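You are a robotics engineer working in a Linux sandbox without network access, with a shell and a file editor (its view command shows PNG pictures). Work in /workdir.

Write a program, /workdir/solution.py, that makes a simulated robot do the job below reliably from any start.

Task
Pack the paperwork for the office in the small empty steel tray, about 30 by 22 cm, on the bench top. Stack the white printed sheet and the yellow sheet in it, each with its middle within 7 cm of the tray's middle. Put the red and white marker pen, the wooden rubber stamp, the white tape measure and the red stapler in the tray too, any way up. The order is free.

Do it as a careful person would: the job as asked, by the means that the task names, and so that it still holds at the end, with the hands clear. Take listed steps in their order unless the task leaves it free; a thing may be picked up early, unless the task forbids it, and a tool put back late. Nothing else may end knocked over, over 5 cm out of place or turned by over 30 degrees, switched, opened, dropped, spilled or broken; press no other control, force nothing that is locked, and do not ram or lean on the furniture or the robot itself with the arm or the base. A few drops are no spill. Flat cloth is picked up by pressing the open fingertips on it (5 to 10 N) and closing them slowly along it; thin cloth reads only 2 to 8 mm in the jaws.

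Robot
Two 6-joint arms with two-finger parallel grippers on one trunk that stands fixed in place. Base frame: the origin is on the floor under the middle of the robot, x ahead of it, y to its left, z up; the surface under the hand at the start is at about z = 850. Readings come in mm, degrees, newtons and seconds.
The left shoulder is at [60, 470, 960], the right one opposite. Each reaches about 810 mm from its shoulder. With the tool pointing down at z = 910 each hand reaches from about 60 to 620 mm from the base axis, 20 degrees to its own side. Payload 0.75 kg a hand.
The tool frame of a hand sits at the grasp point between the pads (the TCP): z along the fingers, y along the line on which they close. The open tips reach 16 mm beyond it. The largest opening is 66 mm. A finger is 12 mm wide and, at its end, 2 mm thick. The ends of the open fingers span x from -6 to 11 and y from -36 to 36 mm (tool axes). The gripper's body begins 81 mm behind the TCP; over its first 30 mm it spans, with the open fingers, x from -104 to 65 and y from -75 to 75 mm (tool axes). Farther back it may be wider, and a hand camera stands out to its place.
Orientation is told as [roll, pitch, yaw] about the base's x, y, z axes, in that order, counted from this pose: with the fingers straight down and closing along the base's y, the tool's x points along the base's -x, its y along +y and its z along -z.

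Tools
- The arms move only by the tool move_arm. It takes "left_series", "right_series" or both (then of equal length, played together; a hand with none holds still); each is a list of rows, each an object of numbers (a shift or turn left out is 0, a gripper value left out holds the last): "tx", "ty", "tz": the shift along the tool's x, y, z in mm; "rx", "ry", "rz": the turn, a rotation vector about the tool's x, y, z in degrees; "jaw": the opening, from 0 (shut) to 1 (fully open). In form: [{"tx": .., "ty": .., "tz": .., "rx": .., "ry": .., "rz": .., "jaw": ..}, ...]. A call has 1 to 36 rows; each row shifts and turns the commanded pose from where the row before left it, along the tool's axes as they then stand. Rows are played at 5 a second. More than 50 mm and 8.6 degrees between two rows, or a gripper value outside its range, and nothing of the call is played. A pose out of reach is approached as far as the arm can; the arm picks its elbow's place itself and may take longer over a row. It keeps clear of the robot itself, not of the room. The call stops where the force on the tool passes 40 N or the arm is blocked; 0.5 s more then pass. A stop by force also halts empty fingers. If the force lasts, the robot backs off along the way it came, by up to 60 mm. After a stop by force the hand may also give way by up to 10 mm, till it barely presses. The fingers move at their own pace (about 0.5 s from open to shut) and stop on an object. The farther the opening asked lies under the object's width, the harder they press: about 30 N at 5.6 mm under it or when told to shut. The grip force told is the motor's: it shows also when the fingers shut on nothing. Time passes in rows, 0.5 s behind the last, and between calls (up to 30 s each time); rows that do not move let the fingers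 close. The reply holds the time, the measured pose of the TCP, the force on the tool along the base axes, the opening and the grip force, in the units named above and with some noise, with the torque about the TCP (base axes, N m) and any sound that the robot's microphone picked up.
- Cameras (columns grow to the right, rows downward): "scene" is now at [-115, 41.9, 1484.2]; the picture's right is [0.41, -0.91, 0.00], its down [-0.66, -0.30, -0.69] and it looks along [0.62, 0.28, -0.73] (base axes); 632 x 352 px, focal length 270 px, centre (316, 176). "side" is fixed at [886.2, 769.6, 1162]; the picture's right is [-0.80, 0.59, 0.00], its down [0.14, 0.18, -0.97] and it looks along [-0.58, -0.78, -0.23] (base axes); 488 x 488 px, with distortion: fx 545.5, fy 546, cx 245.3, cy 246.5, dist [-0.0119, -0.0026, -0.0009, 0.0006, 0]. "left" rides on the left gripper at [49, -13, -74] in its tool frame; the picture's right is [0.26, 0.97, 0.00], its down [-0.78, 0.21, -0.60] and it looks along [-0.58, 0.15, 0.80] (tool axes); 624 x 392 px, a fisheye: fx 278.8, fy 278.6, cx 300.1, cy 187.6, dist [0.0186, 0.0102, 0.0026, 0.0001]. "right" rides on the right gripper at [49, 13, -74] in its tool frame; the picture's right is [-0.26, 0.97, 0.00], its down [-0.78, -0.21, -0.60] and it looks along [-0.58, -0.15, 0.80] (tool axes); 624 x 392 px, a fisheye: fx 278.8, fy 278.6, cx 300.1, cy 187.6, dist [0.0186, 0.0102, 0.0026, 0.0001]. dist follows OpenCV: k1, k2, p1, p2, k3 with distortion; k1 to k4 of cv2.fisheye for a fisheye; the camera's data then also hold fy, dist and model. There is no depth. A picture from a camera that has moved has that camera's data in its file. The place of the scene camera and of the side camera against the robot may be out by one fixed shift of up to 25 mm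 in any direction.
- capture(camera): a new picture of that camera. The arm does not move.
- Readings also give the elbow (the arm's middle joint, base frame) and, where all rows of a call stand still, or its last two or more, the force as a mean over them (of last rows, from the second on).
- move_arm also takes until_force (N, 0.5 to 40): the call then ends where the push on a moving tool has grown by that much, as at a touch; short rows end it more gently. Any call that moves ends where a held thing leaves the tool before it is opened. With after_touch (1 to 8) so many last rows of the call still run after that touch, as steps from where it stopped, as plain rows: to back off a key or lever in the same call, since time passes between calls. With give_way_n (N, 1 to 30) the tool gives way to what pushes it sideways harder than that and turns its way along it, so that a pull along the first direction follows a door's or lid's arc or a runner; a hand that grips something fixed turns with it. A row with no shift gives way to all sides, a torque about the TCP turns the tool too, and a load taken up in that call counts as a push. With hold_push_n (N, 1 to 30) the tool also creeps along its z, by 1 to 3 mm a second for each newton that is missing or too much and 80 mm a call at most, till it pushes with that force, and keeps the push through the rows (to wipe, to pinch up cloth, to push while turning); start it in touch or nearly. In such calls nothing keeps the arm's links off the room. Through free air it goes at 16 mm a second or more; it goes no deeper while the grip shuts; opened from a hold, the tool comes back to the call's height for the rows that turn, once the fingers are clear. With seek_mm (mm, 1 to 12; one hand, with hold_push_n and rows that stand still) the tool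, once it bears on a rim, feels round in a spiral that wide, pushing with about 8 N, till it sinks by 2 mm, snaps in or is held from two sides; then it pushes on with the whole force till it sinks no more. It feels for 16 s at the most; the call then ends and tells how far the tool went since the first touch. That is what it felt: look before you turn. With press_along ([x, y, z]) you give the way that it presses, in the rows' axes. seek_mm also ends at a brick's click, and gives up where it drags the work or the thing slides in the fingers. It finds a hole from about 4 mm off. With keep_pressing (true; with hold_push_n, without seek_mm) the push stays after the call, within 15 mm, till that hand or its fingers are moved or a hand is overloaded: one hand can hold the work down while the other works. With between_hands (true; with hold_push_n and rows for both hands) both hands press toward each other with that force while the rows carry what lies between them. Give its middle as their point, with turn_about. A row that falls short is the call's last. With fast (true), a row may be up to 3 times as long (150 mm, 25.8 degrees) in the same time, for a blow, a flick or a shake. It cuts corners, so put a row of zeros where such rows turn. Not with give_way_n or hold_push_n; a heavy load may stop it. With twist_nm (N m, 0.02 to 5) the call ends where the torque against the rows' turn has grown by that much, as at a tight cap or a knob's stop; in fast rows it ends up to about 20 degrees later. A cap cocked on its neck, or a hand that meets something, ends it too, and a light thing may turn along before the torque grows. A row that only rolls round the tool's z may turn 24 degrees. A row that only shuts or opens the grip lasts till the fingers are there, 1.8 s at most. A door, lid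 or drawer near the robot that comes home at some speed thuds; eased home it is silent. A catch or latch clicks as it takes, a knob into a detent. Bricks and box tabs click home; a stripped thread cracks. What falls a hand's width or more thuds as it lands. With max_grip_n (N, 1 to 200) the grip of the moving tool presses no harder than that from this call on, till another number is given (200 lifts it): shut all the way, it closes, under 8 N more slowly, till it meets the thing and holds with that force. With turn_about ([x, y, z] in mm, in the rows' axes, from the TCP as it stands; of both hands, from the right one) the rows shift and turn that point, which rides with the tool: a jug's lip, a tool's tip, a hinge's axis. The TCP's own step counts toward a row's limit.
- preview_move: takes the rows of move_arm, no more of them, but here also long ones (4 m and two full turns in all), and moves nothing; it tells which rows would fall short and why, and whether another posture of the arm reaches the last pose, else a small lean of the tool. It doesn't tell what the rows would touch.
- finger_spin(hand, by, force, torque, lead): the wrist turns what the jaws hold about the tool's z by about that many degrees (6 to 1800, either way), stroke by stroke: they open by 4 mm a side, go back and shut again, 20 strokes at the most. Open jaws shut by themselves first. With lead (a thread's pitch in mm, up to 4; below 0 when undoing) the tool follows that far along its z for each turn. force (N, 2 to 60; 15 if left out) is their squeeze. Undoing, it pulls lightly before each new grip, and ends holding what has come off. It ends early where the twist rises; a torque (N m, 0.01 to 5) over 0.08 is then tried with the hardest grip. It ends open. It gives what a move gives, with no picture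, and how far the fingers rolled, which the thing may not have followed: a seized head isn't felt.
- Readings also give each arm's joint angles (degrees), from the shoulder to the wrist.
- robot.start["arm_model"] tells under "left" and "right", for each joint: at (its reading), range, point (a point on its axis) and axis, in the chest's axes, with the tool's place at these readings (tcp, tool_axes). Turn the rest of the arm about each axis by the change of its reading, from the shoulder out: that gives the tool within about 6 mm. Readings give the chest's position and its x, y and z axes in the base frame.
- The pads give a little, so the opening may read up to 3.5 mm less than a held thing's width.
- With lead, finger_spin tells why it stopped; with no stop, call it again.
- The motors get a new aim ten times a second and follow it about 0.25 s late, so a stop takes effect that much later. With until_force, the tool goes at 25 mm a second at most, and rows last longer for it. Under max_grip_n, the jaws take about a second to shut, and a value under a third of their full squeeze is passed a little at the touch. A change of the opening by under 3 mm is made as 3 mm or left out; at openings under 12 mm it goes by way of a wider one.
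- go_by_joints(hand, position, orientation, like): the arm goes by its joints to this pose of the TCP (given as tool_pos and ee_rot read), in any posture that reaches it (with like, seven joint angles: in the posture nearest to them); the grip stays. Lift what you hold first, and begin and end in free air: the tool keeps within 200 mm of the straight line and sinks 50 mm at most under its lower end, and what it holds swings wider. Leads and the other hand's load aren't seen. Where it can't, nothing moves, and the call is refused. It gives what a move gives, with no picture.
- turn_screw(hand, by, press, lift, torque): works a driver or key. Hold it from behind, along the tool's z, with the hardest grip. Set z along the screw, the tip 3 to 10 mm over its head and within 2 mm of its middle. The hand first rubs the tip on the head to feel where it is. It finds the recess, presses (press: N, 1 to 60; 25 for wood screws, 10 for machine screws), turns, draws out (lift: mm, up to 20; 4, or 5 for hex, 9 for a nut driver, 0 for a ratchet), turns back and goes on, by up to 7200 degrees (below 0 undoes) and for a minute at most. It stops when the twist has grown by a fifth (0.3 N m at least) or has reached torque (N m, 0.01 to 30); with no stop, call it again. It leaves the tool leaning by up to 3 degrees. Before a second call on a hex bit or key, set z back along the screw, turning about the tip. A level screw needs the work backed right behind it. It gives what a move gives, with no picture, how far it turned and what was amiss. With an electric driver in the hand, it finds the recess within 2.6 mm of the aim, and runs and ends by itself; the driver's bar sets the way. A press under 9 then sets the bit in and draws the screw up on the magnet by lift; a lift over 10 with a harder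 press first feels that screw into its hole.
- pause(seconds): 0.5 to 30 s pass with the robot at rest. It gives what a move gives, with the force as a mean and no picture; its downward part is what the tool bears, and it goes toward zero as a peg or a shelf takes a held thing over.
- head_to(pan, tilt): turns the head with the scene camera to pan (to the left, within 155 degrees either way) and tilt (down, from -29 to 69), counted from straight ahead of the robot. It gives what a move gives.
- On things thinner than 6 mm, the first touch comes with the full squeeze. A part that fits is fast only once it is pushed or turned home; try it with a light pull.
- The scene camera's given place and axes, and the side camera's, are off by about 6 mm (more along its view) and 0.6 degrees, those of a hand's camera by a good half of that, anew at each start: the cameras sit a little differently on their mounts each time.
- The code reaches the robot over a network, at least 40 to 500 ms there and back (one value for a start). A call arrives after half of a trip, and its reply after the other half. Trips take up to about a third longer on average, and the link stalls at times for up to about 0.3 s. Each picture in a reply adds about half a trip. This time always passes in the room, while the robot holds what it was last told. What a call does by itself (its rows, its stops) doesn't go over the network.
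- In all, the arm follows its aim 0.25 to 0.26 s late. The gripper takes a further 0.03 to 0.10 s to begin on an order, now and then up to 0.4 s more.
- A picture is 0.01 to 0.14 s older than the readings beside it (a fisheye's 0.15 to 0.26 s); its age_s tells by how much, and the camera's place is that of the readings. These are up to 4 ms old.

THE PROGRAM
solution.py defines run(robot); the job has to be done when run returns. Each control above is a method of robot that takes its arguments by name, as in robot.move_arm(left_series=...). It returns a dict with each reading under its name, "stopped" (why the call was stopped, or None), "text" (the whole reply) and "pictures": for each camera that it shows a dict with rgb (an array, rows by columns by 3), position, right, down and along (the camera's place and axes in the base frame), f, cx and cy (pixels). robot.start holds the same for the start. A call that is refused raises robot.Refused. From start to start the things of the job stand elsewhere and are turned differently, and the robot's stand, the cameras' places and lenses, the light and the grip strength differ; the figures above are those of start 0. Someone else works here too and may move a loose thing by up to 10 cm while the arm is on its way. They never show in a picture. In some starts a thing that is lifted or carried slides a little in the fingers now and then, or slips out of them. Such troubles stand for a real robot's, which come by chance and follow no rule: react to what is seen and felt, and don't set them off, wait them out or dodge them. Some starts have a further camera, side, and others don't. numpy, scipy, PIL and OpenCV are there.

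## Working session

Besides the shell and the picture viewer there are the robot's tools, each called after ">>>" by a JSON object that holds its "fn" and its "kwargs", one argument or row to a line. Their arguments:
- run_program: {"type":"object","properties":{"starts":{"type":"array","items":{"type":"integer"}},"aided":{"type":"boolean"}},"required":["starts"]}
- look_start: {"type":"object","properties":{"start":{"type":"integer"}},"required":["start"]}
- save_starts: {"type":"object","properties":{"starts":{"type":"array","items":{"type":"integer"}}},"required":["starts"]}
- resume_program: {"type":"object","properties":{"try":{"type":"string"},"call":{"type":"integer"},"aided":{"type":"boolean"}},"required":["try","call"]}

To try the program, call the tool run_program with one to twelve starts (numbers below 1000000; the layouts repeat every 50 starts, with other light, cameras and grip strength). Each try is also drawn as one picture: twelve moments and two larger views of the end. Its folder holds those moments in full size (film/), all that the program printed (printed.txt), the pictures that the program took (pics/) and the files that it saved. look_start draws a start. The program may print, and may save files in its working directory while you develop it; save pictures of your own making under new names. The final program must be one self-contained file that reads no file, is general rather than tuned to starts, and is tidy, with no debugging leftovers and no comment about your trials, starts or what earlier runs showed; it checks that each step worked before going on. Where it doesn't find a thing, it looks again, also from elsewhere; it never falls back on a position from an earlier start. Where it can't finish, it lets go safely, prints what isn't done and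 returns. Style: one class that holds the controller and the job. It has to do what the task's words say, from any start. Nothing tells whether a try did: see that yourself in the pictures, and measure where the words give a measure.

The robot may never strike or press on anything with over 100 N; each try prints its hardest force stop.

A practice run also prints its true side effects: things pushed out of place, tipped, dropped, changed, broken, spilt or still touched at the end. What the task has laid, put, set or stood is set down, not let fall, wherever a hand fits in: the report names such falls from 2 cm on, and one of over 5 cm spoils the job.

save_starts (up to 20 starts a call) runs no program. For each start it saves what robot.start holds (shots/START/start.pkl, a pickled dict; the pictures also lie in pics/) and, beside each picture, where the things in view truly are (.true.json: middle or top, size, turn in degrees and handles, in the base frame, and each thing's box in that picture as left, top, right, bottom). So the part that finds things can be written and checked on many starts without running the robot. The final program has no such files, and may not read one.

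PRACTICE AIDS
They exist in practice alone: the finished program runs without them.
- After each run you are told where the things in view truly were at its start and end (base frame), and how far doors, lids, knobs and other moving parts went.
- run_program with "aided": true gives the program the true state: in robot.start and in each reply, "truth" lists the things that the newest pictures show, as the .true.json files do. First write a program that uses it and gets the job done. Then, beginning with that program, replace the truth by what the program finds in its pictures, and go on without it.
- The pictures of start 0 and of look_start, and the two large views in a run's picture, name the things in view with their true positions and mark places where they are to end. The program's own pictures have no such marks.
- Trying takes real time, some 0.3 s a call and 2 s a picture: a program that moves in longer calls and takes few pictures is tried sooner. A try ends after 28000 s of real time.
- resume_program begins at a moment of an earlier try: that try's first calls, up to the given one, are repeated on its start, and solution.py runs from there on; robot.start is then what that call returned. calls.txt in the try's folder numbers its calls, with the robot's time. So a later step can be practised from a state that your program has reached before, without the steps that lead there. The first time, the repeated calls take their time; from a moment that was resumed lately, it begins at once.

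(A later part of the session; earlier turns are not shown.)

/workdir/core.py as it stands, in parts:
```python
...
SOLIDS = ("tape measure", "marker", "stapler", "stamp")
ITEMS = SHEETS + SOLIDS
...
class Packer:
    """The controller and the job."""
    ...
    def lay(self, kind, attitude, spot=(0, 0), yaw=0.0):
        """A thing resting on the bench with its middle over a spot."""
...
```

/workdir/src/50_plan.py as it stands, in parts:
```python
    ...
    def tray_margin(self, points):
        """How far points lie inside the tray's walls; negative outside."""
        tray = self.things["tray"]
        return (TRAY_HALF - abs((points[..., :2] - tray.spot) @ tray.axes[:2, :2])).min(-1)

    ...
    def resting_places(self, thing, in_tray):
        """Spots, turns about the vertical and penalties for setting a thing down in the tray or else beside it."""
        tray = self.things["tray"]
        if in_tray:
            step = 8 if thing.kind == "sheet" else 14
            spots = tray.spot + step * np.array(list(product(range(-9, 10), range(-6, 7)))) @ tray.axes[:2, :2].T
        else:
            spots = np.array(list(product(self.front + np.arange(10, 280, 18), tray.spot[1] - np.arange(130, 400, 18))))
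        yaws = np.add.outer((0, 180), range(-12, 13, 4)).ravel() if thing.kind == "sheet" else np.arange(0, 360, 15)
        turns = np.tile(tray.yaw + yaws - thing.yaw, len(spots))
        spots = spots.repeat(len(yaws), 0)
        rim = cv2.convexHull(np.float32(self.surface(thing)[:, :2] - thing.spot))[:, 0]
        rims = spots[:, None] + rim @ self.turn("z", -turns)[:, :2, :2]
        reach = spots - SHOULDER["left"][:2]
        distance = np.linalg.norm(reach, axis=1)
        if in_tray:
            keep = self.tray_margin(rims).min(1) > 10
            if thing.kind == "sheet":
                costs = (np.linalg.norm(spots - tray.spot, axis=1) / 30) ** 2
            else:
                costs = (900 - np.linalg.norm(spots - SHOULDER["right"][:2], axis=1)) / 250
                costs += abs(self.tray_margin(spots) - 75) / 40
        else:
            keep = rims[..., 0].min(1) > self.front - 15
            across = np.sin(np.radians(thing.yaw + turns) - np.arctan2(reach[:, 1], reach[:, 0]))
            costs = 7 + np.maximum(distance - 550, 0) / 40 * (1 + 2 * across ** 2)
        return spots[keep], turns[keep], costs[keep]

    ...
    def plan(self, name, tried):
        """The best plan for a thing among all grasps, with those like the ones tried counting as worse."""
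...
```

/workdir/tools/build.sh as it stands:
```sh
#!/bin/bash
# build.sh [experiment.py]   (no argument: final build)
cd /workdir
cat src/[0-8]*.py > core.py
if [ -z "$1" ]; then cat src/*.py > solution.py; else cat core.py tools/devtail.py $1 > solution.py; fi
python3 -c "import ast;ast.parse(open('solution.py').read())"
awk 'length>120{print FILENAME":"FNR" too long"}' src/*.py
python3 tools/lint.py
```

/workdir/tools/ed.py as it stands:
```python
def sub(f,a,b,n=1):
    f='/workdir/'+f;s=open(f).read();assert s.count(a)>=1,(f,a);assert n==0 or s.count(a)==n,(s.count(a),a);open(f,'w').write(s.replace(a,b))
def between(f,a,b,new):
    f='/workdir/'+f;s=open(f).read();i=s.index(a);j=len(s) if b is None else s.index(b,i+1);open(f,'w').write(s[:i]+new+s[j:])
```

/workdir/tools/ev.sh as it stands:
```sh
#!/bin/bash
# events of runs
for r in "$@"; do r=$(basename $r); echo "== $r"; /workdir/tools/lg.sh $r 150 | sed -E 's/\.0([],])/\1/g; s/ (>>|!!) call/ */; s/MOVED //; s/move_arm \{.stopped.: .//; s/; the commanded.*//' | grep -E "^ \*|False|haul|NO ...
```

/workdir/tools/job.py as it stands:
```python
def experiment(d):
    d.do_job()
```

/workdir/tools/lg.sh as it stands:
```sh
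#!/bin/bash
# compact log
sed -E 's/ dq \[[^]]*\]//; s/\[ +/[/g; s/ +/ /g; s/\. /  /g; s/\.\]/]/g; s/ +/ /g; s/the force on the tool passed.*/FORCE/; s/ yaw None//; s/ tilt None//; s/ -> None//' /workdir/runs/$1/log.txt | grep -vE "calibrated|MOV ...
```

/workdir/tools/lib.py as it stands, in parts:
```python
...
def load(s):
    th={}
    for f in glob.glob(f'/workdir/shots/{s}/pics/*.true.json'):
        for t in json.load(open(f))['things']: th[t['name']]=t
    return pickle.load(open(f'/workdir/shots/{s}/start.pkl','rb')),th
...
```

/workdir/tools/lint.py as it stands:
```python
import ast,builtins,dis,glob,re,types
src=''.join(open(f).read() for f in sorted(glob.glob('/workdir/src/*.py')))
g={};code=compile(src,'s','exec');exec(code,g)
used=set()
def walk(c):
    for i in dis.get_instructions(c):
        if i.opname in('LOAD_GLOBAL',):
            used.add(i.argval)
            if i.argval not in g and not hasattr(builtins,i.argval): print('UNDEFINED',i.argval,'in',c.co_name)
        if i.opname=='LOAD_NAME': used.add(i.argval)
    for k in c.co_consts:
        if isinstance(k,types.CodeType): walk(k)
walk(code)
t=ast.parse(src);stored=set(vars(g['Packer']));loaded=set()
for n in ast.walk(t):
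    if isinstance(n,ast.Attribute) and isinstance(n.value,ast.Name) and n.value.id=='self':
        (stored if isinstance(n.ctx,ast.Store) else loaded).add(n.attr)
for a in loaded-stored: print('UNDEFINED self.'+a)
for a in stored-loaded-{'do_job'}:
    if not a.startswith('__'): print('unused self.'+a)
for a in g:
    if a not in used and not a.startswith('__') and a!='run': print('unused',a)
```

```bash
cd /workdir && cat > tools/dry.py <<'E'
"""dry.py RUN...: plans the whole job on the world that a run surveyed"""
import sys; sys.path.insert(0,'tools')
from off import *
cv2.setNumThreads(1)
for r in sys.argv[1:]:
    r=os.path.basename(r);d=pickle.load(open(f'runs/{r}/data.pkl','rb'));w=d['world']
    P=Packer.__new__(Packer);P.offsets=d['offsets'];P.things,P.front,P.ground=dict(d['history'][0][1]),w['front'],w['ground']
    o=r[9:];t0=time.time()
    for n in ITEMS:
        o+=f' |{n[:4]}'
        for leg in range(3):
            p=P.plan(n,[])
            if p is None: o+=' NONE';break
            t=P.things[n];P.things[n]=P.lay(t.kind,t.attitude,p.end_spot,p.end_yaw)
            o+=f' {p.hand[0].upper()}{",".join(str(x) for x in np.trim_zeros(p.lean,"b"))} c{p.cost:.0f}'
            if p.in_tray: break
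    print(o,f'{time.time()-t0:.0f}s',flush=True)
E
python3 tools/dry.py runs/025_start2{6,7,8} > /tmp/a & python3 tools/dry.py runs/025_start{29,30,31} > /tmp/b; wait; cat /tmp/a /tmp/b; for s in 26 27 28 29 30 31; do grep PLAN runs/025_start$s/log.txt | sed -E 's/.*PLAN //; s/ +/ /g' | cut -d']' -f1 | tr '\n' '|'; echo; done
```

```text
26 |whit L25 c3 |yell L c0 |tape L c0 |mark R25 c1 |stap R-45 c2 |stam R-35 c1 14s
27 |whit R30 c2 |yell L c0 |tape L0,8 c2 |mark R-20 c0 |stap R-30 c1 |stam R-30 c1 13s
28 |whit R25 c2 |yell L c0 |tape L-40 c5 |mark R-15 c0 |stap R-25 c1 |stam R-30 c1 14s
29 |whit R-25 c2 |yell L c0 |tape L c0 |mark R10 c0 |stap R-20 c0 |stam R-25 c1 14s
30 |whit L35 c5 |yell L c0 |tape L-60,-16,-20 c13 |mark R30 c1 |stap R-40,24 c8 |stam R-30 c1 13s
31 |whit L10 c0 |yell L c0 |tape L10 c1 |mark R40 c2 |stap R-40 c3 |stam R-45 c2 14s
white sheet left [25 0 0|yellow sheet left [0 0 0|tape measure left [0 0 0|marker right [25 0 0|stapler right [-45 0 0|stamp right [-35 0 0|
white sheet right [30 0 0|white sheet right [30 0 0|yellow sheet left [0 0 0|tape measure left [0 8 0|marker right [-20 0 0|stapler right [-30 0 0|stamp right [-30 0 0|
white sheet right [25 0 0|yellow sheet left [0 0 0|tape measure left [-40 0 0|marker right [-15 0 0|stapler right [-25 0 0|stamp right [-30 0 0|
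white sheet right [-25 0 0|yellow sheet left [0 0 0|tape measure left [0 0 0|marker right [10 0 0|stapler right [-20 0 0|stamp right [-25 0 0|
white sheet left [35 0 0|yellow sheet left [0 0 0|tape measure left [-60 -16 -20|tape measure left [-60 -16 -20|marker right [30 0 0|stapler right [-60 0 10|stamp right [-35 0 0|
white sheet left [10 0 0|yellow sheet left [0 0 0|tape measure left [10 0 0|marker right [40 0 0|stapler right [-40 0 0|stamp right [-45 0 0|
```

```bash
cd /workdir && tools/build.sh tools/job.py
```

```text
(no output)
```

>>> {"fn": "run_program", "kwargs": {
  "starts": [32,33,34,35,36,37],
  "aided": true
}}

```text
start 32: the program ran to its end; ended at 402 s after 192 calls; force stops 1, the hardest at 40 N; side effects: none; picture: runs/026_start32/film.png
truly, at the start (base frame, mm): cube test sheet middle [360.0, -40.0, 850.0], its own corners [[443.0, 58.0, 850.0], [295.0, 71.0, 850.0], [277.0, -138.0, 850.0], [425.0, -151.0, 850.0]], 100% lying open; sample tray middle [390.0, 200.0, 872.0], turned 0.0 degrees; delivery note middle [360.0, 440.0, 850.0], its own corners [[421.0, 553.0, 850.0], [274.0, 535.0, 850.0], [299.0, 327.0, 850.0], [446.0, 345.0, 850.0]], 100% lying open; marker pen middle [553.0, -283.0, 859.0], turned 137.0 degrees; rubber stamp middle [298.0, -289.0, 889.0], turned 132.0 degrees; stapler middle [524.0, 10.0, 866.0], turned -149.0 degrees; tape measure middle [562.0, 375.0, 883.0], turned -4.0 degrees; stapler arm middle [523.0, 9.0, 891.0], turned to -0.0 degrees (shut 0.0, open 9.0); rebound hammer plunger middle [650.0, 318.0, 875.0], slid to -0.0 (shut 0.0, open 60.0); mould oil pot middle [680.0, 180.0, 872.0], turned -90.0 degrees; rebound hammer middle [650.0, 470.0, 877.0], turned -90.0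 degrees
truly, at the end (base frame, mm): cube test sheet middle [429.0, 201.0, 855.0], its own corners [[327.0, 278.0, 854.0], [322.0, 130.0, 854.0], [531.0, 123.0, 854.0], [536.0, 271.0, 856.0]], 100% lying open; sample tray middle [390.0, 200.0, 872.0], turned 0.0 degrees; delivery note middle [413.0, 200.0, 857.0], its own corners [[523.0, 141.0, 869.0], [501.0, 286.0, 855.0], [306.0, 263.0, 854.0], [320.0, 116.0, 854.0]], 98% lying open; marker pen middle [305.0, 190.0, 863.0], turned -89.0 degrees; rubber stamp middle [413.0, 106.0, 894.0], turned 172.0 degrees; stapler middle [362.0, 190.0, 871.0], turned -106.0 degrees; tape measure middle [462.0, 227.0, 888.0], turned -28.0 degrees; probe thermometer middle [290.0, -620.0, 860.0], turned -90.0 degrees; cover meter middle [400.0, -681.0, 893.0], turned -90.0 degrees; mould of fresh concrete middle [590.0, -500.0, 906.0], turned -90.0 degrees; mould of fresh concrete middle [590.0, -670.0, 906.0], turned -90.0 degrees; rebound hammer middle [650.0, 470.0, 877.0], turned -90.0 degrees; stapler arm middle [362.0, 189.0, 896.0], turned to -0.0 degrees (shut 0.0, open 9.0); concrete cube middle [350.0, -850.0, 900.0], turned -90.0 degrees; rebound hammer plunger middle [650.0, 318.0, 875.0], slid to -0.0 (shut 0.0, open 60.0); bench scale tare button middle [694.0, -360.0, 914.0], slid to -0.0 (shut 0.0, open 2.0)
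truly, parts that move: stapler arm turns from 0 (shut) to 9 (open) degrees: -0 at the start, -0 to -0 on the way, -0 at the end; rebound hammer plunger slides from 0 (shut) to 60 (open) mm: -0 at the start, -0 to -0 on the way, -0 at the end; bench scale tare button slides from 0 (shut) to 2 (open) mm: -0 at the start, -0 to -0 on the way, -0 at the end; ultrasonic pulse tester sliding probe slides from 0 (shut) to 46 (open) mm: 0 at the start, 0 to 0 on the way, 0 at the end; ultrasonic pulse tester power switch turns from 0 (shut) to 60 (open) degrees: 0 at the start, 0 to 0 on the way, 0 at the end; ultrasonic pulse tester pulse button slides from 0 (shut) to 4 (open) mm: -0 at the start, -0 to -0 on the way, -0 at the end; cube height gauge jaw slides from 0 (shut) to 80 (open) mm: 0.3 at the start, 0.3 to 0.3 on the way, 0.3 at the end; tag printer print button slides from 0 (shut) to 4 (open) mm: -0 at the start, -0 to -0 on the way, -0 at the end
Everything is in the tray.

start 33: the program ran to its end; ended at 495 s after 198 calls; force stops 2, the hardest at 40 N; side effects: none; picture: runs/026_start33/film.png
truly, at the start (base frame, mm): cube test sheet middle [360.0, -90.0, 850.0], its own corners [[443.0, 8.0, 850.0], [295.0, 21.0, 850.0], [277.0, -188.0, 850.0], [425.0, -201.0, 850.0]], 100% lying open; sample tray middle [390.0, 150.0, 872.0], turned 0.0 degrees; delivery note middle [360.0, 390.0, 850.0], its own corners [[421.0, 503.0, 850.0], [274.0, 485.0, 850.0], [299.0, 277.0, 850.0], [446.0, 295.0, 850.0]], 100% lying open; marker pen middle [465.0, -276.0, 859.0], turned 82.0 degrees; rubber stamp middle [314.0, -353.0, 889.0], turned 17.0 degrees; stapler middle [586.0, -78.0, 866.0], turned 170.0 degrees; tape measure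 middle [543.0, 329.0, 883.0], turned -64.0 degrees; stapler arm middle [585.0, -78.0, 891.0], turned to -0.0 degrees (shut 0.0, open 9.0); rebound hammer plunger middle [650.0, 267.0, 875.0], slid to -0.0 (shut 0.0, open 60.0); mould oil pot middle [680.0, 130.0, 872.0], turned -90.0 degrees
truly, at the end (base frame, mm): cube test sheet middle [380.0, 150.0, 856.0], its own corners [[286.0, 234.0, 863.0], [269.0, 87.0, 854.0], [479.0, 69.0, 854.0], [488.0, 217.0, 854.0]], 100% lying open; sample tray middle [390.0, 150.0, 872.0], turned 0.0 degrees; delivery note middle [377.0, 152.0, 857.0], its own corners [[485.0, 83.0, 854.0], [473.0, 231.0, 855.0], [275.0, 224.0, 863.0], [274.0, 77.0, 854.0]], 99% lying open; marker pen middle [265.0, 133.0, 862.0], turned 90.0 degrees; rubber stamp middle [320.0, 161.0, 895.0], turned 61.0 degrees; stapler middle [366.0, 107.0, 872.0], turned -164.0 degrees; tape measure middle [461.0, 177.0, 888.0], turned -89.0 degrees; probe thermometer middle [290.0, -670.0, 860.0], turned -90.0 degrees; mould of fresh concrete middle [590.0, -550.0, 906.0], turned -90.0 degrees; cover meter middle [400.0, -731.0, 893.0], turned -90.0 degrees; mould of fresh concrete middle [590.0, -720.0, 906.0], turned -90.0 degrees; duster middle [365.0, 815.0, 863.0], its own corners [[427.0, 887.0, 852.0], [437.0, 812.0, 856.0], [282.0, 773.0, 851.0], [316.0, 868.0, 851.0]], 36% lying open; rebound hammer middle [650.0, 420.0, 877.0], turned -90.0 degrees; bench scale tare button middle [694.0, -410.0, 914.0], slid to -0.0 (shut 0.0, open 2.0); concrete cube middle [350.0, -900.0, 900.0], turned -90.0 degrees; rebound hammer plunger middle [650.0, 267.0, 875.0], slid to -0.0 (shut 0.0, open 60.0)
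truly, parts that move: stapler arm turns from 0 (shut) to 9 (open) degrees: -0 at the start, -0 to -0 on the way, -0 at the end; rebound hammer plunger slides from 0 (shut) to 60 (open) mm: -0 at the start, -0 to -0 on the way, -0 at the end; ultrasonic pulse tester sliding probe slides from 0 (shut) to 46 (open) mm: 0 at the start, 0 to 0 on the way, 0 at the end; ultrasonic pulse tester pulse button slides from 0 (shut) to 4 (open) mm: -0 at the start, -0 to -0 on the way, -0 at the end; bench scale tare button slides from 0 (shut) to 2 (open) mm: -0 at the start, -0 to -0 on the way, -0 at the end; ultrasonic pulse tester power switch turns from 0 (shut) to 60 (open) degrees: 0 at the start, 0 to 0 on the way, 0 at the end; cube height gauge jaw slides from 0 (shut) to 80 (open) mm: 0.3 at the start, 0.3 to 0.3 on the way, 0.3 at the end; tag printer lid turns from 0 (shut) to 85 (open) degrees: -0 at the start, -0 to -0 on the way, -0 at the end
Everything is in the tray.

start 34: the program ran to its end; ended at 394 s after 193 calls; force stops 0; side effects: none; picture: runs/026_start34/film.png
truly, at the start (base frame, mm): cube test sheet middle [360.0, -90.0, 850.0], its own corners [[443.0, 8.0, 850.0], [295.0, 21.0, 850.0], [277.0, -188.0, 850.0], [425.0, -201.0, 850.0]], 100% lying open; sample tray middle [390.0, 150.0, 872.0], turned 0.0 degrees; delivery note middle [360.0, 390.0, 850.0], its own corners [[421.0, 503.0, 850.0], [274.0, 485.0, 850.0], [299.0, 277.0, 850.0], [446.0, 295.0, 850.0]], 100% lying open; marker pen middle [508.0, -297.0, 859.0], turned -114.0 degrees; rubber stamp middle [409.0, -329.0, 889.0], turned 32.0 degrees; stapler middle [531.0, -38.0, 866.0], turned 5.0 degrees; tape measure middle [696.0, 250.0, 883.0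], turned -137.0 degrees; stapler arm middle [532.0, -38.0, 891.0], turned to -0.0 degrees (shut 0.0, open 9.0); rebound hammer plunger middle [650.0, 267.0, 875.0], slid to -0.0 (shut 0.0, open 60.0); mould oil pot middle [680.0, 130.0, 872.0], turned -90.0 degrees
truly, at the end (base frame, mm): cube test sheet middle [368.0, 146.0, 855.0], its own corners [[270.0, 229.0, 854.0], [259.0, 81.0, 854.0], [462.0, 61.0, 854.0], [479.0, 208.0, 854.0]], 100% lying open; sample tray middle [390.0, 150.0, 872.0], turned 0.0 degrees; delivery note middle [385.0, 149.0, 858.0], its own corners [[494.0, 86.0, 861.0], [479.0, 233.0, 855.0], [275.0, 212.0, 855.0], [292.0, 65.0, 860.0]], 100% lying open; marker pen middle [300.0, 124.0, 865.0], turned 45.0 degrees; rubber stamp middle [390.0, 108.0, 899.0], turned 64.0 degrees; stapler middle [317.0, 177.0, 871.0], turned 45.0 degrees; tape measure middle [459.0, 175.0, 888.0], turned 162.0 degrees; probe thermometer middle [290.0, -670.0, 860.0], turned -90.0 degrees; mould of fresh concrete middle [590.0, -550.0, 906.0], turned -90.0 degrees; cover meter middle [400.0, -731.0, 893.0], turned -90.0 degrees; mould of fresh concrete middle [590.0, -720.0, 906.0], turned -90.0 degrees; rebound hammer middle [649.0, 420.0, 877.0], turned -91.0 degrees; duster middle [365.0, 815.0, 863.0], its own corners [[427.0, 887.0, 852.0], [437.0, 812.0, 856.0], [282.0, 773.0, 851.0], [316.0, 868.0, 851.0]], 36% lying open; stapler arm middle [317.0, 178.0, 896.0], turned to -0.0 degrees (shut 0.0, open 9.0); bench scale tare button middle [694.0, -410.0, 914.0], slid to -0.0 (shut 0.0, open 2.0); concrete cube middle [350.0, -900.0, 900.0], turned -90.0 degrees
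truly, parts that move: stapler arm turns from 0 (shut) to 9 (open) degrees: -0 at the start, -0 to -0 on the way, -0 at the end; rebound hammer plunger slides from 0 (shut) to 60 (open) mm: -0 at the start, -0 to -0 on the way, -0 at the end; bench scale tare button slides from 0 (shut) to 2 (open) mm: -0 at the start, -0 to -0 on the way, -0 at the end; ultrasonic pulse tester sliding probe slides from 0 (shut) to 46 (open) mm: 0 at the start, 0 to 0 on the way, 0 at the end; ultrasonic pulse tester power switch turns from 0 (shut) to 60 (open) degrees: 0 at the start, 0 to 0 on the way, 0 at the end; ultrasonic pulse tester pulse button slides from 0 (shut) to 4 (open) mm: -0 at the start, -0 to -0 on the way, -0 at the end; cube height gauge jaw slides from 0 (shut) to 80 (open) mm: 0.3 at the start, 0.3 to 0.3 on the way, 0.3 at the end; tag printer lid turns from 0 (shut) to 85 (open) degrees: -0 at the start, -0 to -0 on the way, -0 at the end
Everything is in the tray.

start 35: the program ran to its end; ended at 376 s after 183 calls; force stops 0; side effects: none; picture: runs/026_start35/film.png
truly, at the start (base frame, mm): cube test sheet middle [360.0, -90.0, 850.0], its own corners [[443.0, 8.0, 850.0], [295.0, 21.0, 850.0], [277.0, -188.0, 850.0], [425.0, -201.0, 850.0]], 100% lying open; sample tray middle [390.0, 150.0, 872.0], turned 0.0 degrees; delivery note middle [360.0, 390.0, 850.0], its own corners [[421.0, 503.0, 850.0], [274.0, 485.0, 850.0], [299.0, 277.0, 850.0], [446.0, 295.0, 850.0]], 100% lying open; marker pen middle [492.0, -113.0, 859.0], turned -84.0 degrees; rubber stamp middle [281.0, -336.0, 889.0], turned 101.0 degrees; stapler middle [603.0, -75.0, 866.0], turned -157.0 degrees; tape measure middle [608.0, 230.0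, 883.0], turned 102.0 degrees; stapler arm middle [602.0, -76.0, 891.0], turned to -0.0 degrees (shut 0.0, open 9.0); rebound hammer plunger middle [650.0, 268.0, 875.0], slid to -0.0 (shut 0.0, open 60.0); mould oil pot middle [680.0, 130.0, 872.0], turned -90.0 degrees
truly, at the end (base frame, mm): cube test sheet middle [389.0, 152.0, 855.0], its own corners [[289.0, 225.0, 854.0], [286.0, 77.0, 854.0], [496.0, 82.0, 854.0], [490.0, 230.0, 854.0]], 100% lying open; sample tray middle [390.0, 150.0, 872.0], turned 0.0 degrees; delivery note middle [384.0, 150.0, 857.0], its own corners [[485.0, 79.0, 854.0], [484.0, 228.0, 855.0], [275.0, 214.0, 854.0], [292.0, 67.0, 854.0]], 99% lying open; marker pen middle [304.0, 139.0, 865.0], turned -90.0 degrees; rubber stamp middle [428.0, 90.0, 894.0], turned 129.0 degrees; stapler middle [376.0, 141.0, 874.0], turned -104.0 degrees; tape measure middle [461.0, 177.0, 888.0], turned 88.0 degrees; probe thermometer middle [290.0, -670.0, 860.0], turned -90.0 degrees; cover meter middle [400.0, -731.0, 893.0], turned -90.0 degrees; mould of fresh concrete middle [590.0, -550.0, 906.0], turned -90.0 degrees; mould of fresh concrete middle [590.0, -720.0, 906.0], turned -90.0 degrees; rebound hammer middle [650.0, 420.0, 877.0], turned -90.0 degrees; duster middle [365.0, 815.0, 863.0], its own corners [[426.0, 887.0, 852.0], [437.0, 812.0, 856.0], [282.0, 773.0, 851.0], [316.0, 868.0, 851.0]], 36% lying open; bench scale tare button middle [694.0, -410.0, 914.0], slid to -0.0 (shut 0.0, open 2.0); stapler arm middle [375.0, 139.0, 899.0], turned to -0.0 degrees (shut 0.0, open 9.0); concrete cube middle [350.0, -900.0, 900.0], turned -90.0 degrees
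truly, parts that move: stapler arm turns from 0 (shut) to 9 (open) degrees: -0 at the start, -0 to -0 on the way, -0 at the end; rebound hammer plunger slides from 0 (shut) to 60 (open) mm: -0 at the start, -0 to -0 on the way, -0 at the end; bench scale tare button slides from 0 (shut) to 2 (open) mm: -0 at the start, -0 to -0 on the way, -0 at the end; ultrasonic pulse tester sliding probe slides from 0 (shut) to 46 (open) mm: 0 at the start, 0 to 0 on the way, 0 at the end; ultrasonic pulse tester power switch turns from 0 (shut) to 60 (open) degrees: 0 at the start, 0 to 0 on the way, 0 at the end; ultrasonic pulse tester pulse button slides from 0 (shut) to 4 (open) mm: -0 at the start, -0 to -0 on the way, -0 at the end; cube height gauge jaw slides from 0 (shut) to 80 (open) mm: 0.3 at the start, 0.3 to 0.3 on the way, 0.3 at the end; tag printer lid turns from 0 (shut) to 85 (open) degrees: -0 at the start, -0 to -0 on the way, -0 at the end
Everything is in the tray.

start 36: the program ran to its end; ended at 403 s after 206 calls; force stops 2, the hardest at 40 N; side effects: rubber stamp was let fall 3 cm into its place; picture: runs/026_start36/film.png
truly, at the start (base frame, mm): cube test sheet middle [360.0, -40.0, 850.0], its own corners [[443.0, 58.0, 850.0], [295.0, 71.0, 850.0], [277.0, -138.0, 850.0], [425.0, -151.0, 850.0]], 100% lying open; sample tray middle [390.0, 200.0, 872.0], turned 0.0 degrees; delivery note middle [360.0, 440.0, 850.0], its own corners [[421.0, 553.0, 850.0], [274.0, 535.0, 850.0], [299.0, 327.0, 850.0], [446.0, 345.0, 850.0]], 100% lying open; marker pen middle [440.0, -238.0, 859.0], turned 179.0 degrees; rubber stamp middle [316.0, -296.0, 889.0], turned 101.0 degrees; stapler middle [602.0, 34.0, 866.0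], turned 74.0 degrees; tape measure middle [709.0, 263.0, 883.0], turned -7.0 degrees; stapler arm middle [602.0, 35.0, 891.0], turned to -0.0 degrees (shut 0.0, open 9.0); rebound hammer plunger middle [650.0, 317.0, 875.0], slid to -0.0 (shut 0.0, open 60.0); mould oil pot middle [680.0, 180.0, 872.0], turned -90.0 degrees; rebound hammer middle [650.0, 470.0, 877.0], turned -90.0 degrees
truly, at the end (base frame, mm): cube test sheet middle [432.0, 201.0, 856.0], its own corners [[325.0, 271.0, 854.0], [332.0, 123.0, 854.0], [534.0, 127.0, 859.0], [535.0, 275.0, 866.0]], 100% lying open; sample tray middle [390.0, 200.0, 872.0], turned 0.0 degrees; delivery note middle [410.0, 202.0, 857.0], its own corners [[518.0, 143.0, 857.0], [495.0, 288.0, 862.0], [302.0, 262.0, 854.0], [321.0, 115.0, 858.0]], 96% lying open; marker pen middle [317.0, 201.0, 863.0], turned -119.0 degrees; rubber stamp middle [476.0, 163.0, 872.0], turned 113.0 degrees; stapler middle [377.0, 214.0, 871.0], turned 52.0 degrees; tape measure middle [457.0, 221.0, 888.0], turned -11.0 degrees; probe thermometer middle [290.0, -620.0, 860.0], turned -90.0 degrees; cover meter middle [400.0, -681.0, 893.0], turned -90.0 degrees; mould of fresh concrete middle [590.0, -500.0, 906.0], turned -90.0 degrees; stapler arm middle [377.0, 215.0, 896.0], turned to -0.0 degrees (shut 0.0, open 9.0); mould of fresh concrete middle [590.0, -670.0, 906.0], turned -90.0 degrees; rebound hammer middle [650.0, 470.0, 877.0], turned -90.0 degrees; concrete cube middle [350.0, -850.0, 900.0], turned -90.0 degrees; rebound hammer plunger middle [650.0, 317.0, 875.0], slid to -0.0 (shut 0.0, open 60.0); bench scale tare button middle [694.0, -360.0, 914.0], slid to -0.0 (shut 0.0, open 2.0)
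truly, parts that move: stapler arm turns from 0 (shut) to 9 (open) degrees: -0 at the start, -0 to -0 on the way, -0 at the end; rebound hammer plunger slides from 0 (shut) to 60 (open) mm: -0 at the start, -0 to -0 on the way, -0 at the end; bench scale tare button slides from 0 (shut) to 2 (open) mm: -0 at the start, -0 to -0 on the way, -0 at the end; ultrasonic pulse tester sliding probe slides from 0 (shut) to 46 (open) mm: 0 at the start, 0 to 0 on the way, 0 at the end; ultrasonic pulse tester power switch turns from 0 (shut) to 60 (open) degrees: 0 at the start, 0 to 0 on the way, 0 at the end; ultrasonic pulse tester pulse button slides from 0 (shut) to 4 (open) mm: -0 at the start, -0 to -0 on the way, -0 at the end; cube height gauge jaw slides from 0 (shut) to 80 (open) mm: 0.3 at the start, 0.3 to 0.3 on the way, 0.3 at the end; tag printer print button slides from 0 (shut) to 4 (open) mm: -0 at the start, -0 to -0 on the way, -0 at the end
Everything is in the tray.

start 37: the program ran to its end; ended at 354 s after 187 calls; force stops 0; side effects: none; picture: runs/026_start37/film.png
truly, at the start (base frame, mm): cube test sheet middle [360.0, -140.0, 850.0], its own corners [[443.0, -42.0, 850.0], [295.0, -29.0, 850.0], [277.0, -238.0, 850.0], [425.0, -251.0, 850.0]], 100% lying open; sample tray middle [390.0, 100.0, 872.0], turned 0.0 degrees; delivery note middle [360.0, 340.0, 850.0], its own corners [[421.0, 453.0, 850.0], [274.0, 435.0, 850.0], [299.0, 227.0, 850.0], [446.0, 245.0, 850.0]], 100% lying open; marker pen middle [435.0, -413.0, 859.0], turned -142.0 degrees; rubber stamp middle [332.0, -313.0, 889.0], turned -8.0 degrees; stapler middle [589.0, -322.0, 866.0], turned 117.0 degrees; tape measure middle [559.0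, 264.0, 883.0], turned 162.0 degrees; stapler arm middle [588.0, -321.0, 891.0], turned to -0.0 degrees (shut 0.0, open 9.0); rebound hammer plunger middle [650.0, 217.0, 875.0], slid to -0.0 (shut 0.0, open 60.0)
truly, at the end (base frame, mm): cube test sheet middle [386.0, 88.0, 855.0], its own corners [[484.0, 7.0, 855.0], [494.0, 154.0, 854.0], [288.0, 169.0, 854.0], [278.0, 22.0, 854.0]], 100% lying open; sample tray middle [390.0, 100.0, 872.0], turned 0.0 degrees; delivery note middle [382.0, 100.0, 856.0], its own corners [[487.0, 26.0, 855.0], [484.0, 174.0, 854.0], [279.0, 174.0, 854.0], [278.0, 26.0, 855.0]], 100% lying open; marker pen middle [301.0, 83.0, 863.0], turned -72.0 degrees; rubber stamp middle [357.0, 129.0, 897.0], turned 25.0 degrees; stapler middle [436.0, 61.0, 872.0], turned -165.0 degrees; tape measure middle [454.0, 138.0, 888.0], turned 150.0 degrees; probe thermometer middle [290.0, -720.0, 860.0], turned -90.0 degrees; mould of fresh concrete middle [590.0, -600.0, 906.0], turned -90.0 degrees; duster middle [365.0, 765.0, 863.0], its own corners [[427.0, 837.0, 852.0], [437.0, 762.0, 856.0], [282.0, 723.0, 851.0], [316.0, 818.0, 851.0]], 36% lying open; cover meter middle [400.0, -781.0, 893.0], turned -90.0 degrees; bench scale tare button middle [694.0, -460.0, 914.0], slid to -0.0 (shut 0.0, open 2.0); rebound hammer middle [650.0, 370.0, 877.0], turned -90.0 degrees; mould of fresh concrete middle [590.0, -770.0, 906.0], turned -90.0 degrees
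truly, parts that move: stapler arm turns from 0 (shut) to 9 (open) degrees: -0 at the start, -0 to -0 on the way, -0 at the end; rebound hammer plunger slides from 0 (shut) to 60 (open) mm: -0 at the start, -0 to -0 on the way, -0 at the end; bench scale tare button slides from 0 (shut) to 2 (open) mm: -0 at the start, -0 to -0 on the way, -0 at the end; ultrasonic pulse tester sliding probe slides from 0 (shut) to 46 (open) mm: 0 at the start, 0 to 0 on the way, 0 at the end; reference stone chest basalt drawer slides from 0 (shut) to 270 (open) mm: 0 at the start, 0 to 0 on the way, 0 at the end; ultrasonic pulse tester power switch turns from 0 (shut) to 60 (open) degrees: 0 at the start, 0 to 0 on the way, 0 at the end; ultrasonic pulse tester pulse button slides from 0 (shut) to 4 (open) mm: -0 at the start, -0 to -0 on the way, -0 at the end; cube height gauge jaw slides from 0 (shut) to 80 (open) mm: 0.3 at the start, 0.3 to 0.3 on the way, 0.3 at the end
Everything is in the tray.
```

```bash
cd /workdir; N=14 tools/ev.sh runs/026_* | grep -v "spot .* sheet True"; tools/lg.sh 026_start36 190 | tail -n 14
```

```text
== 026_start32
 * 163 stopped in row 4 (right hand): FORCE
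[181 371s v50] confirm stamp False [431 120] yaw 180 att 0 score 0.16 | truth d [18 14] z 894.0 yaw 172.0 tilt 30 shift [15 -12] [-4 -50]
[190 393s v53] spot stamp False [414 121] yaw 169 att 0 score 0.54 | truth d [1 15] z 894.0 yaw 172.0 tilt 30
== 026_start33
 * 92 stopped in row 3 (left hand): the held thing left the tool
[143 358s v42] confirm marker False [311 137] yaw 93 att 0 score 0.24 | truth d [42 4] z 862.0 yaw 93.0 tilt 145 shift [1.5 4.5] [-44 -2]
 * 144 stopped in row 3 (right hand): FORCE
 * 145 stopped in row 3 (right hand): FORCE
[154 386s v45] spot marker True [267 130] yaw 87 att 0 score 0.56 | truth d [-2 -3] z 862.0 yaw 93.0 tilt 145
[167 424s v48] check tray False [394 148] yaw 360 att 0 score 0.26 | truth d [4 -2] z 872.0 yaw 0.0 tilt 0 shift [0 1.5] [0 2]
== 026_start34
 * 157 marker pen [319, 108, 865] -> [302, 124, 864] yaw 47.0 -> 45.0 tilt 145
[182 364s v50] confirm stamp False [399 122] yaw 64 att 0 score 0.66 | truth d [9 14] z 899.0 yaw 64.0 tilt 2 shift [7.5 12 ] [8 14]
[191 385s v53] spot stamp True [392 111] yaw 63 att 0 score 0.70 | truth d [2 3] z 899.0 yaw 64.0 tilt 2
== 026_start35
== 026_start36
[76 146s v30] check tray False [390 202] yaw 0 att 0 score 0.29 | truth d [0 2] z 872.0 yaw 0.0 tilt 0 shift [-1.5 0 ] [26 -2]
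[117 226s v38] check tray False [392 202] yaw 1 att 0 score 0.28 | truth d [2 2] z 872.0 yaw 0.0 tilt 0 shift [0 0] [0 0]
[143 270s v44] confirm marker False [322 203] yaw 242 att 0 score 0.34 | truth d [5 2] z 863.0 yaw -119.0 tilt 0 shift [0 1.5] [0 2]
[152 292s v47] spot marker True [321 202] yaw 241 att 0 score 0.60 | truth d [4 1] z 863.0 yaw -119.0 tilt 0
 * 163 stopped in row 9 (right hand): FORCE
[165 322s v49] hauled right at [581.9 12.6 905.8] err [-0.5 4 8 ] [0.8 -0.7 0 ] F [25.3, 17.6, -7.9] w 35.4 31.2
[168 329s v50] check tray False [390 199] yaw 1 att 0 score 0.22 | truth d [0 -1] z 872.0 yaw 0.0 tilt 0 shift [-1.5 -3 ] [0 -2]
 * 174 stopped in row 1 (right hand): FORCE
[195 373s v56] confirm stamp False [423 146] yaw 112 att 0 score 0.02 | truth d [-53 -17] z 872.0 yaw 113.0 tilt 96 shift [3 0] [58 -20]
[204 395s v59] spot stamp True [483 166] yaw 114 att 90 score 0.64 | truth d [7 3] z 872.0 yaw 113.0 tilt 96
== 026_start37
 * 178 marker pen [306, 89, 862] -> [302, 83, 864] yaw -78.0 -> -71.0 tilt 68
[165 322s v49] hauled right at [581.9 12.6 905.8] err [-0.5 4 8 ] [0.8 -0.7 0 ] F [25.3, 17.6, -7.9] w 35.4 31.2
[166 325s v49] lifted True right at [580.6 9.9 990.2] err [0 0 0] [0 0 0] F [1.1, 0.9, -12.1] w 35.4 31.2
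[168 329s v50] check tray False [390 199] yaw 1 att 0 score 0.22 | truth d [0 -1] z 872.0 yaw 0.0 tilt 0 shift [-1.5 -3 ] [0 -2]
[171 334s v51] down True right at [369.8 201.8 909.8] err [1 1 9] [0.4 -0.9 0.5] F [-5.4, -16.0, 6.7] w 35.4 31.7
 !! call 174 move_arm {'stopped': 'stopped in row 1 (right hand): FORCE
[175 338s v52] confirm stapler True [379 213] yaw 56 att 0 score 0.78 | truth d [2 -1] z 871.0 yaw 52.0 tilt 2 shift [1.5 -3 ] [2 -6]
[175 338s v52] PLAN stamp right [-45 0 0] 2.25 True [420 146] 4 4s
[181 352s v53] confirm stamp True [322 -298] yaw 108 att 0 score 0.70 | truth d [6 -2] z 889.0 yaw 101.0 tilt 0 shift [3 -1.5] [2 -2]
[183 356s v53] down True right at [322.8 -300.2 913.5] err [1.5 -1 -1.8] [-0.5 -0.3 -0.3] F [-2.8, 1.4, 2.7] w 61.0 0.0
[186 358s v54] held True right at [322.5 -300.8 912 ] err [1.2 -1.7 -3.3] [-0.6 -0.1 -0.1] F [-3.9, -0.4, 3.8] w 28.3 33.2
[187 360s v54] lifted True right at [319.2 -296.7 983.5] err [0 0 0] [0 0 0] F [1.9, -0.9, -10.8] w 28.3 33.0
[191 369s v55] down True right at [421.5 144.8 921.7] err [2 0.2 3.4] [0.5 -0.4 0.2] F [8.9, 15.1, 4.1] w 28.3 33.3
[195 373s v56] confirm stamp False [423 146] yaw 112 att 0 score 0.02 | truth d [-53 -17] z 872.0 yaw 113.0 tilt 96 shift [3 0] [58 -20]
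[204 395s v59] spot stamp True [483 166] yaw 114 att 90 score 0.64 | truth d [7 3] z 872.0 yaw 113.0 tilt 96
```

```bash
cd /workdir && python3 tools/vw.py 3 0.8 026_start36 54-56 026_start32 48-50 2>&1 | tail -3; cat tools/vw.py
```

```text
import sys; sys.path.insert(0,'/workdir/tools')
from lib import *
cols=int(sys.argv[1]);sc=float(sys.argv[2]);ims=[]
for a in sys.argv[3:]:
    if 'start' in a: V=pickle.load(open(f'/workdir/runs/{a}/data.pkl','rb')).get('views') or sum([pickle.load(open(f,'rb')) for f in sorted(__import__('glob').glob(f'/workdir/runs/{a}/views*.pkl'))],[]);r=a;continue
    lo,_,hi=a.partition('-')
    for i in range(int(lo),int(hi or lo)+1):
        im=V[i]['rgb'];f=sc*392/max(im.shape[0],392);im=cv2.resize(im,None,fx=f,fy=f,interpolation=cv2.INTER_AREA if f<1 else cv2.INTER_CUBIC);cv2.putText(im,f'{r[9:]}:{i}',(3,14),0,0.5,(0,255,0),1);ims.append(im)
mont(ims,cols)
```

View /workdir/view/m.png

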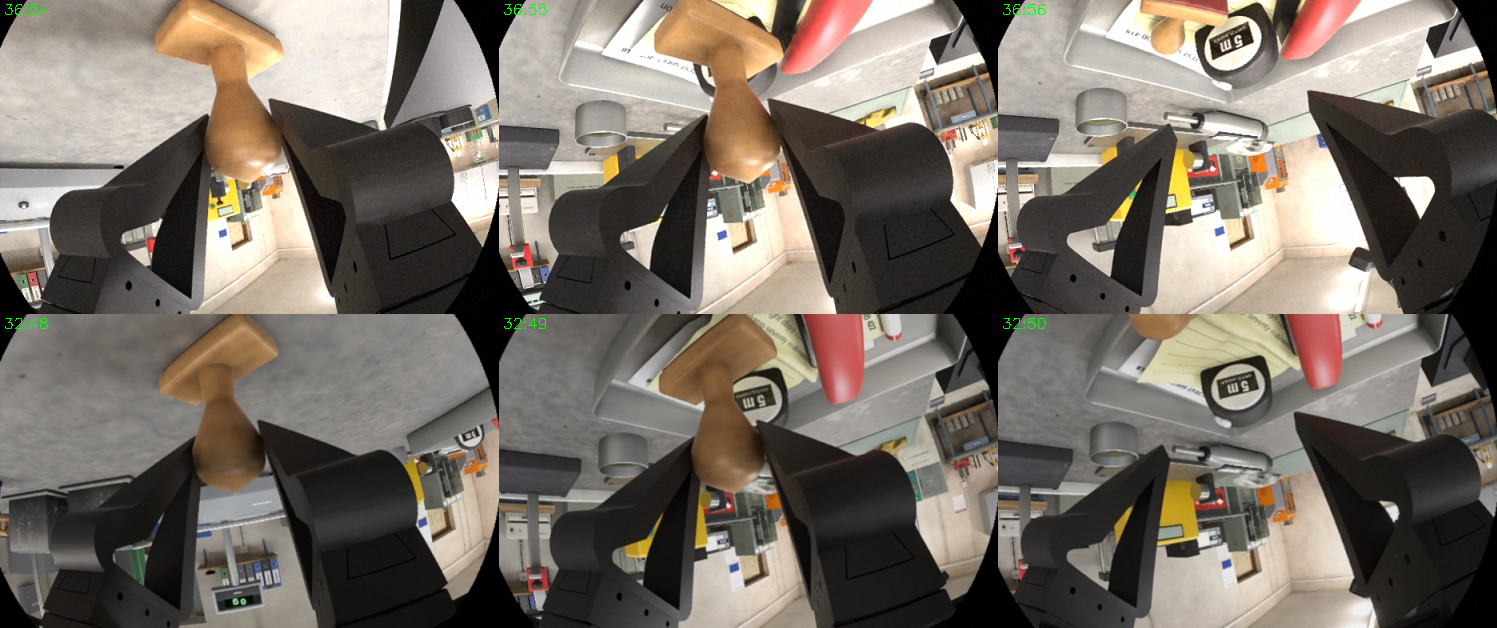

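```bash
cd /workdir && python3 - <<'E'
import glob,re,pickle,numpy as np
for r in sorted(glob.glob('runs/0[12][0-9]_start*')):
    try: L=open(r+'/log.txt').read().splitlines()
    except: continue
    f=lambda pat:[l for l in L if re.search(pat,l)]
    p=f('PLAN stamp');c=f('(confirm|spot) stamp');y=f('spot yellow sheet True');w=f('spot white sheet True');t=f('spot tray')
    if not(p and len(c)>2 and y and t): continue
    num=lambda s:np.array([float(x) for x in s.split()])
    def true(l):
        m=re.findall(r'\[([-\d. ]+)\]',l);return num(m[0])-num(m[1])
    try:
        e=num(re.findall(r'\[([-\d. ]+)\]',p[-1])[1]);T=true(t[0])
        print(r[5:],'plan',e-T,'from yellow',(e-true(y[-1]))[0],'white',(e-true(w[-1]))[0],re.search(r'z \S+ yaw \S+ tilt \d+',c[-1])[0])
    except Exception as x: pass
E
```

```text
013_start10 plan [ 58. -74.] from yellow 43.0 white 44.0 z 896.0 yaw -171.0 tilt 6
013_start14 plan [ 40. -57.] from yellow 23.0 white 31.0 z 896.0 yaw -119.0 tilt 6
013_start2 plan [ 32. -34.] from yellow 46.0 white 24.0 z 895.0 yaw 38.0 tilt 3
013_start3 plan [ 10. -53.] from yellow 12.0 white 14.0 z 896.0 yaw -28.0 tilt 7
013_start6 plan [ -6. -44.] from yellow 7.0 white -2.0 z 897.0 yaw -35.0 tilt 5
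013_start8 plan [-115.  -25.] from yellow -101.0 white -99.0 z 871.0 yaw 88.0 tilt 87
015_start11 plan [ 43. -45.] from yellow 23.0 white 38.0 z 897.0 yaw 125.0 tilt 9
015_start12 plan [ -4. -70.] from yellow -20.0 white 2.0 z 894.0 yaw -162.0 tilt 3
015_start16 plan [ 14. -58.] from yellow 12.0 white 17.0 z 894.0 yaw 83.0 tilt 2
015_start17 plan [-27.  38.] from yellow -19.0 white -43.0 z 870.0 yaw -163.0 tilt 89
015_start18 plan [ 43. -54.] from yellow 46.0 white -1.0 z 894.0 yaw -151.0 tilt 2
015_start19 plan [-27. -74.] from yellow -36.0 white -12.0 z 893.0 yaw 171.0 tilt 2
016_start20 plan [ 31. -61.] from yellow 19.0 white 40.0 z 896.0 yaw -67.0 tilt 6
016_start21 plan [ 84. -56.] from yellow 94.0 white 65.0 z 893.0 yaw 179.0 tilt 1
016_start22 plan [ 32. -59.] from yellow 15.0 white 21.0 z 897.0 yaw 110.0 tilt 19
016_start23 plan [ 10. -69.] from yellow -9.0 white -5.0 z 896.0 yaw 10.0 tilt 5
016_start24 plan [-98.  13.] from yellow -97.0 white -95.0 z 894.0 yaw 174.0 tilt 1
016_start25 plan [ 88. -42.] from yellow 67.0 white 88.0 z 896.0 yaw -53.0 tilt 5
023_start16 plan [ 14. -57.] from yellow 31.0 white 12.0 z 896.0 yaw 93.0 tilt 10
023_start18 plan [ 71. -54.] from yellow 66.0 white 39.0 z 893.0 yaw -155.0 tilt 0
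023_start19 plan [-27. -74.] from yellow -27.0 white -20.0 z 895.0 yaw 171.0 tilt 4
025_start26 plan [ 43. -54.] from yellow 35.0 white 19.0 z 897.0 yaw 53.0 tilt 8
025_start27 plan [ 29. -43.] from yellow 16.0 white 31.0 z 902.0 yaw -23.0 tilt 6
025_start28 plan [ 71. -40.] from yellow 53.0 white 66.0 z 894.0 yaw -154.0 tilt 2
025_start29 plan [-83.  28.] from yellow -94.0 white -72.0 z 894.0 yaw 29.0 tilt 1
025_start30 plan [-111.  -15.] from yellow -127.0 white -129.0 z 893.0 yaw -97.0 tilt 0
025_start31 plan [ 25. -46.] from yellow 26.0 white 26.0 z 896.0 yaw -172.0 tilt 6
026_start32 plan [ 26. -68.] from yellow 7.0 white 12.0 z 894.0 yaw 172.0 tilt 30
026_start33 plan [-66.  10.] from yellow -53.0 white -71.0 z 895.0 yaw 61.0 tilt 2
026_start34 plan [  1. -40.] from yellow 6.0 white 6.0 z 899.0 yaw 64.0 tilt 2
026_start35 plan [ 41. -50.] from yellow 49.0 white 32.0 z 894.0 yaw 129.0 tilt 3
026_start36 plan [ 30. -54.] from yellow 12.0 white 16.0 z 872.0 yaw 113.0 tilt 96
026_start37 plan [-24.  24.] from yellow -19.0 white -26.0 z 897.0 yaw 25.0 tilt 7
```

```bash
cd /workdir && python3 - <<'E'
import sys; sys.path.insert(0,'tools')
from ed import *
sub('src/50_plan.py','''                costs += abs(self.tray_margin(spots) - 75) / 40
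''','''                costs += abs(self.tray_margin(spots) - 75) / 40
            if thing.kind == "stamp":
                # It is too light and tall to stand on the crease that pinching leaves across the middle of a sheet.
                costs += np.clip(85 - abs((spots - tray.spot) @ tray.axes[:2, 0]), 0, 50) / 14
''')
sub('tools/dry.py',"""            if p.in_tray: break""","""            if p.in_tray: o+=str((p.end_spot-P.things['tray'].spot).round().astype(int)).replace('  ',' ')*(n in SOLIDS);break""")
E
python3 tools/dry.py runs/025_* > /tmp/a & python3 tools/dry.py runs/026_* > /tmp/b; wait; cat /tmp/a /tmp/b | sed 's/|whit.*|tape/tape/'
```

```text
26 tape L c0[70 43] |mark R25 c1[-84 -15] |stap R-45 c2[ 0 14] |stam R-40 c2[ 85 -55] 22s
27 tape L0,8 c2[70 28] |mark R-20 c0[-70 -14] |stap R-30 c1[-14 -14] |stam R-40 c2[ 84 -56] 20s
28 tape L-40 c5[70 42] |mark R-15 c0[-70 -14] |stap R-25 c1[-14 -14] |stam R-25 c1[-98 27] 20s
29 tape L c0[70 42] |mark R10 c0[-70 -28] |stap R-20 c0[-14 -28] |stam R-25 c1[-84 28] 21s
30 tape L-60,-16,-20 c13[70 27] |mark R30 c1[-70 -13] |stap R-40,24 c8[ 28 -42] |stam R-30 c1[-112 -27] 21s
31 tape L10 c1[69 30] |mark R40 c2[-84 -16] |stap R-40 c3[-28 -15] |stam L-55 c4[ 99 -54] 21s
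32 tape L c0[70 28] |mark R40 c2[-84 -14] |stap R-40 c3[-28 -14] |stam R-55 c3[ 84 -56] 21s
33 tape L c0[70 28] |mark R25 c1[-84 -14] |stap R-35 c2[-14 -14] |stam R-40 c2[ 84 -56] 21s
34 tape L-45,0,-20 c6[70 28] |mark R-20 c0[-70 -42] |stap R-35 c2[-70 14] |stam R-45 c2[ 84 -42] 19s
35 tape L15 c2[70 29] |mark R30 c2[-70 -15] |stap R-40 c2[ 0 -14] |stam R-25 c1[-111 -57] 20s
36 tape L-35,-16 c7[70 28] |mark R-45 c2[-70  0] |stap R55,0,-10 c7[0 0] |stam R-25 c1[-98 -85] 22s
37 tape L c0[70 42] |mark R15 c0[-70 -14] |stap R-30 c1[ 42 -42] |stam R-5 c0[-98 -56] 21s
```

```bash
cd /workdir && python3 - <<'E'
import glob,re,numpy as np
for r in sorted(glob.glob('runs/0*_start*')):
    try: L=open(r+'/log.txt').read().splitlines()
    except: continue
    last=''
    for l in L:
        if 'PLAN' in l: last=re.search(r'PLAN (\S+)',l)[1]
        m=re.search(r'call (\d+) MOVED (.*) (\[.*\]) -> (\[.*\])',l)
        if m:
            a,b=np.array(eval(m[3])),np.array(eval(m[4]))
            if np.linalg.norm(a-b)>25 and abs(a[2]-b[2])<1.5 and a[2] in (850,859,889,866,883,872,877): print(r[5:],m[1],m[2],a[:2],b[:2]-a[:2],'during',last)
E
```

```text
012_start14 177 stapler [ 593. -200.] [29. 74.] during stapler
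012_start3 174 stapler [ 523. -141.] [-93. -10.] during stapler
012_start6 144 marker pen [ 524. -263.] [-29.  -7.] during marker
012_start6 145 marker pen [ 495. -270.] [-47. -12.] during marker
013_start2 120 marker pen [ 473. -265.] [ 43. -29.] during marker
013_start2 122 marker pen [ 523. -298.] [ 30. -20.] during marker
015_start11 145 marker pen [ 448. -154.] [ 12. -95.] during marker
016_start24 143 stapler [546. -59.] [-49.  -5.] during stapler
016_start25 160 stapler [ 593. -143.] [-60. -21.] during stapler
```

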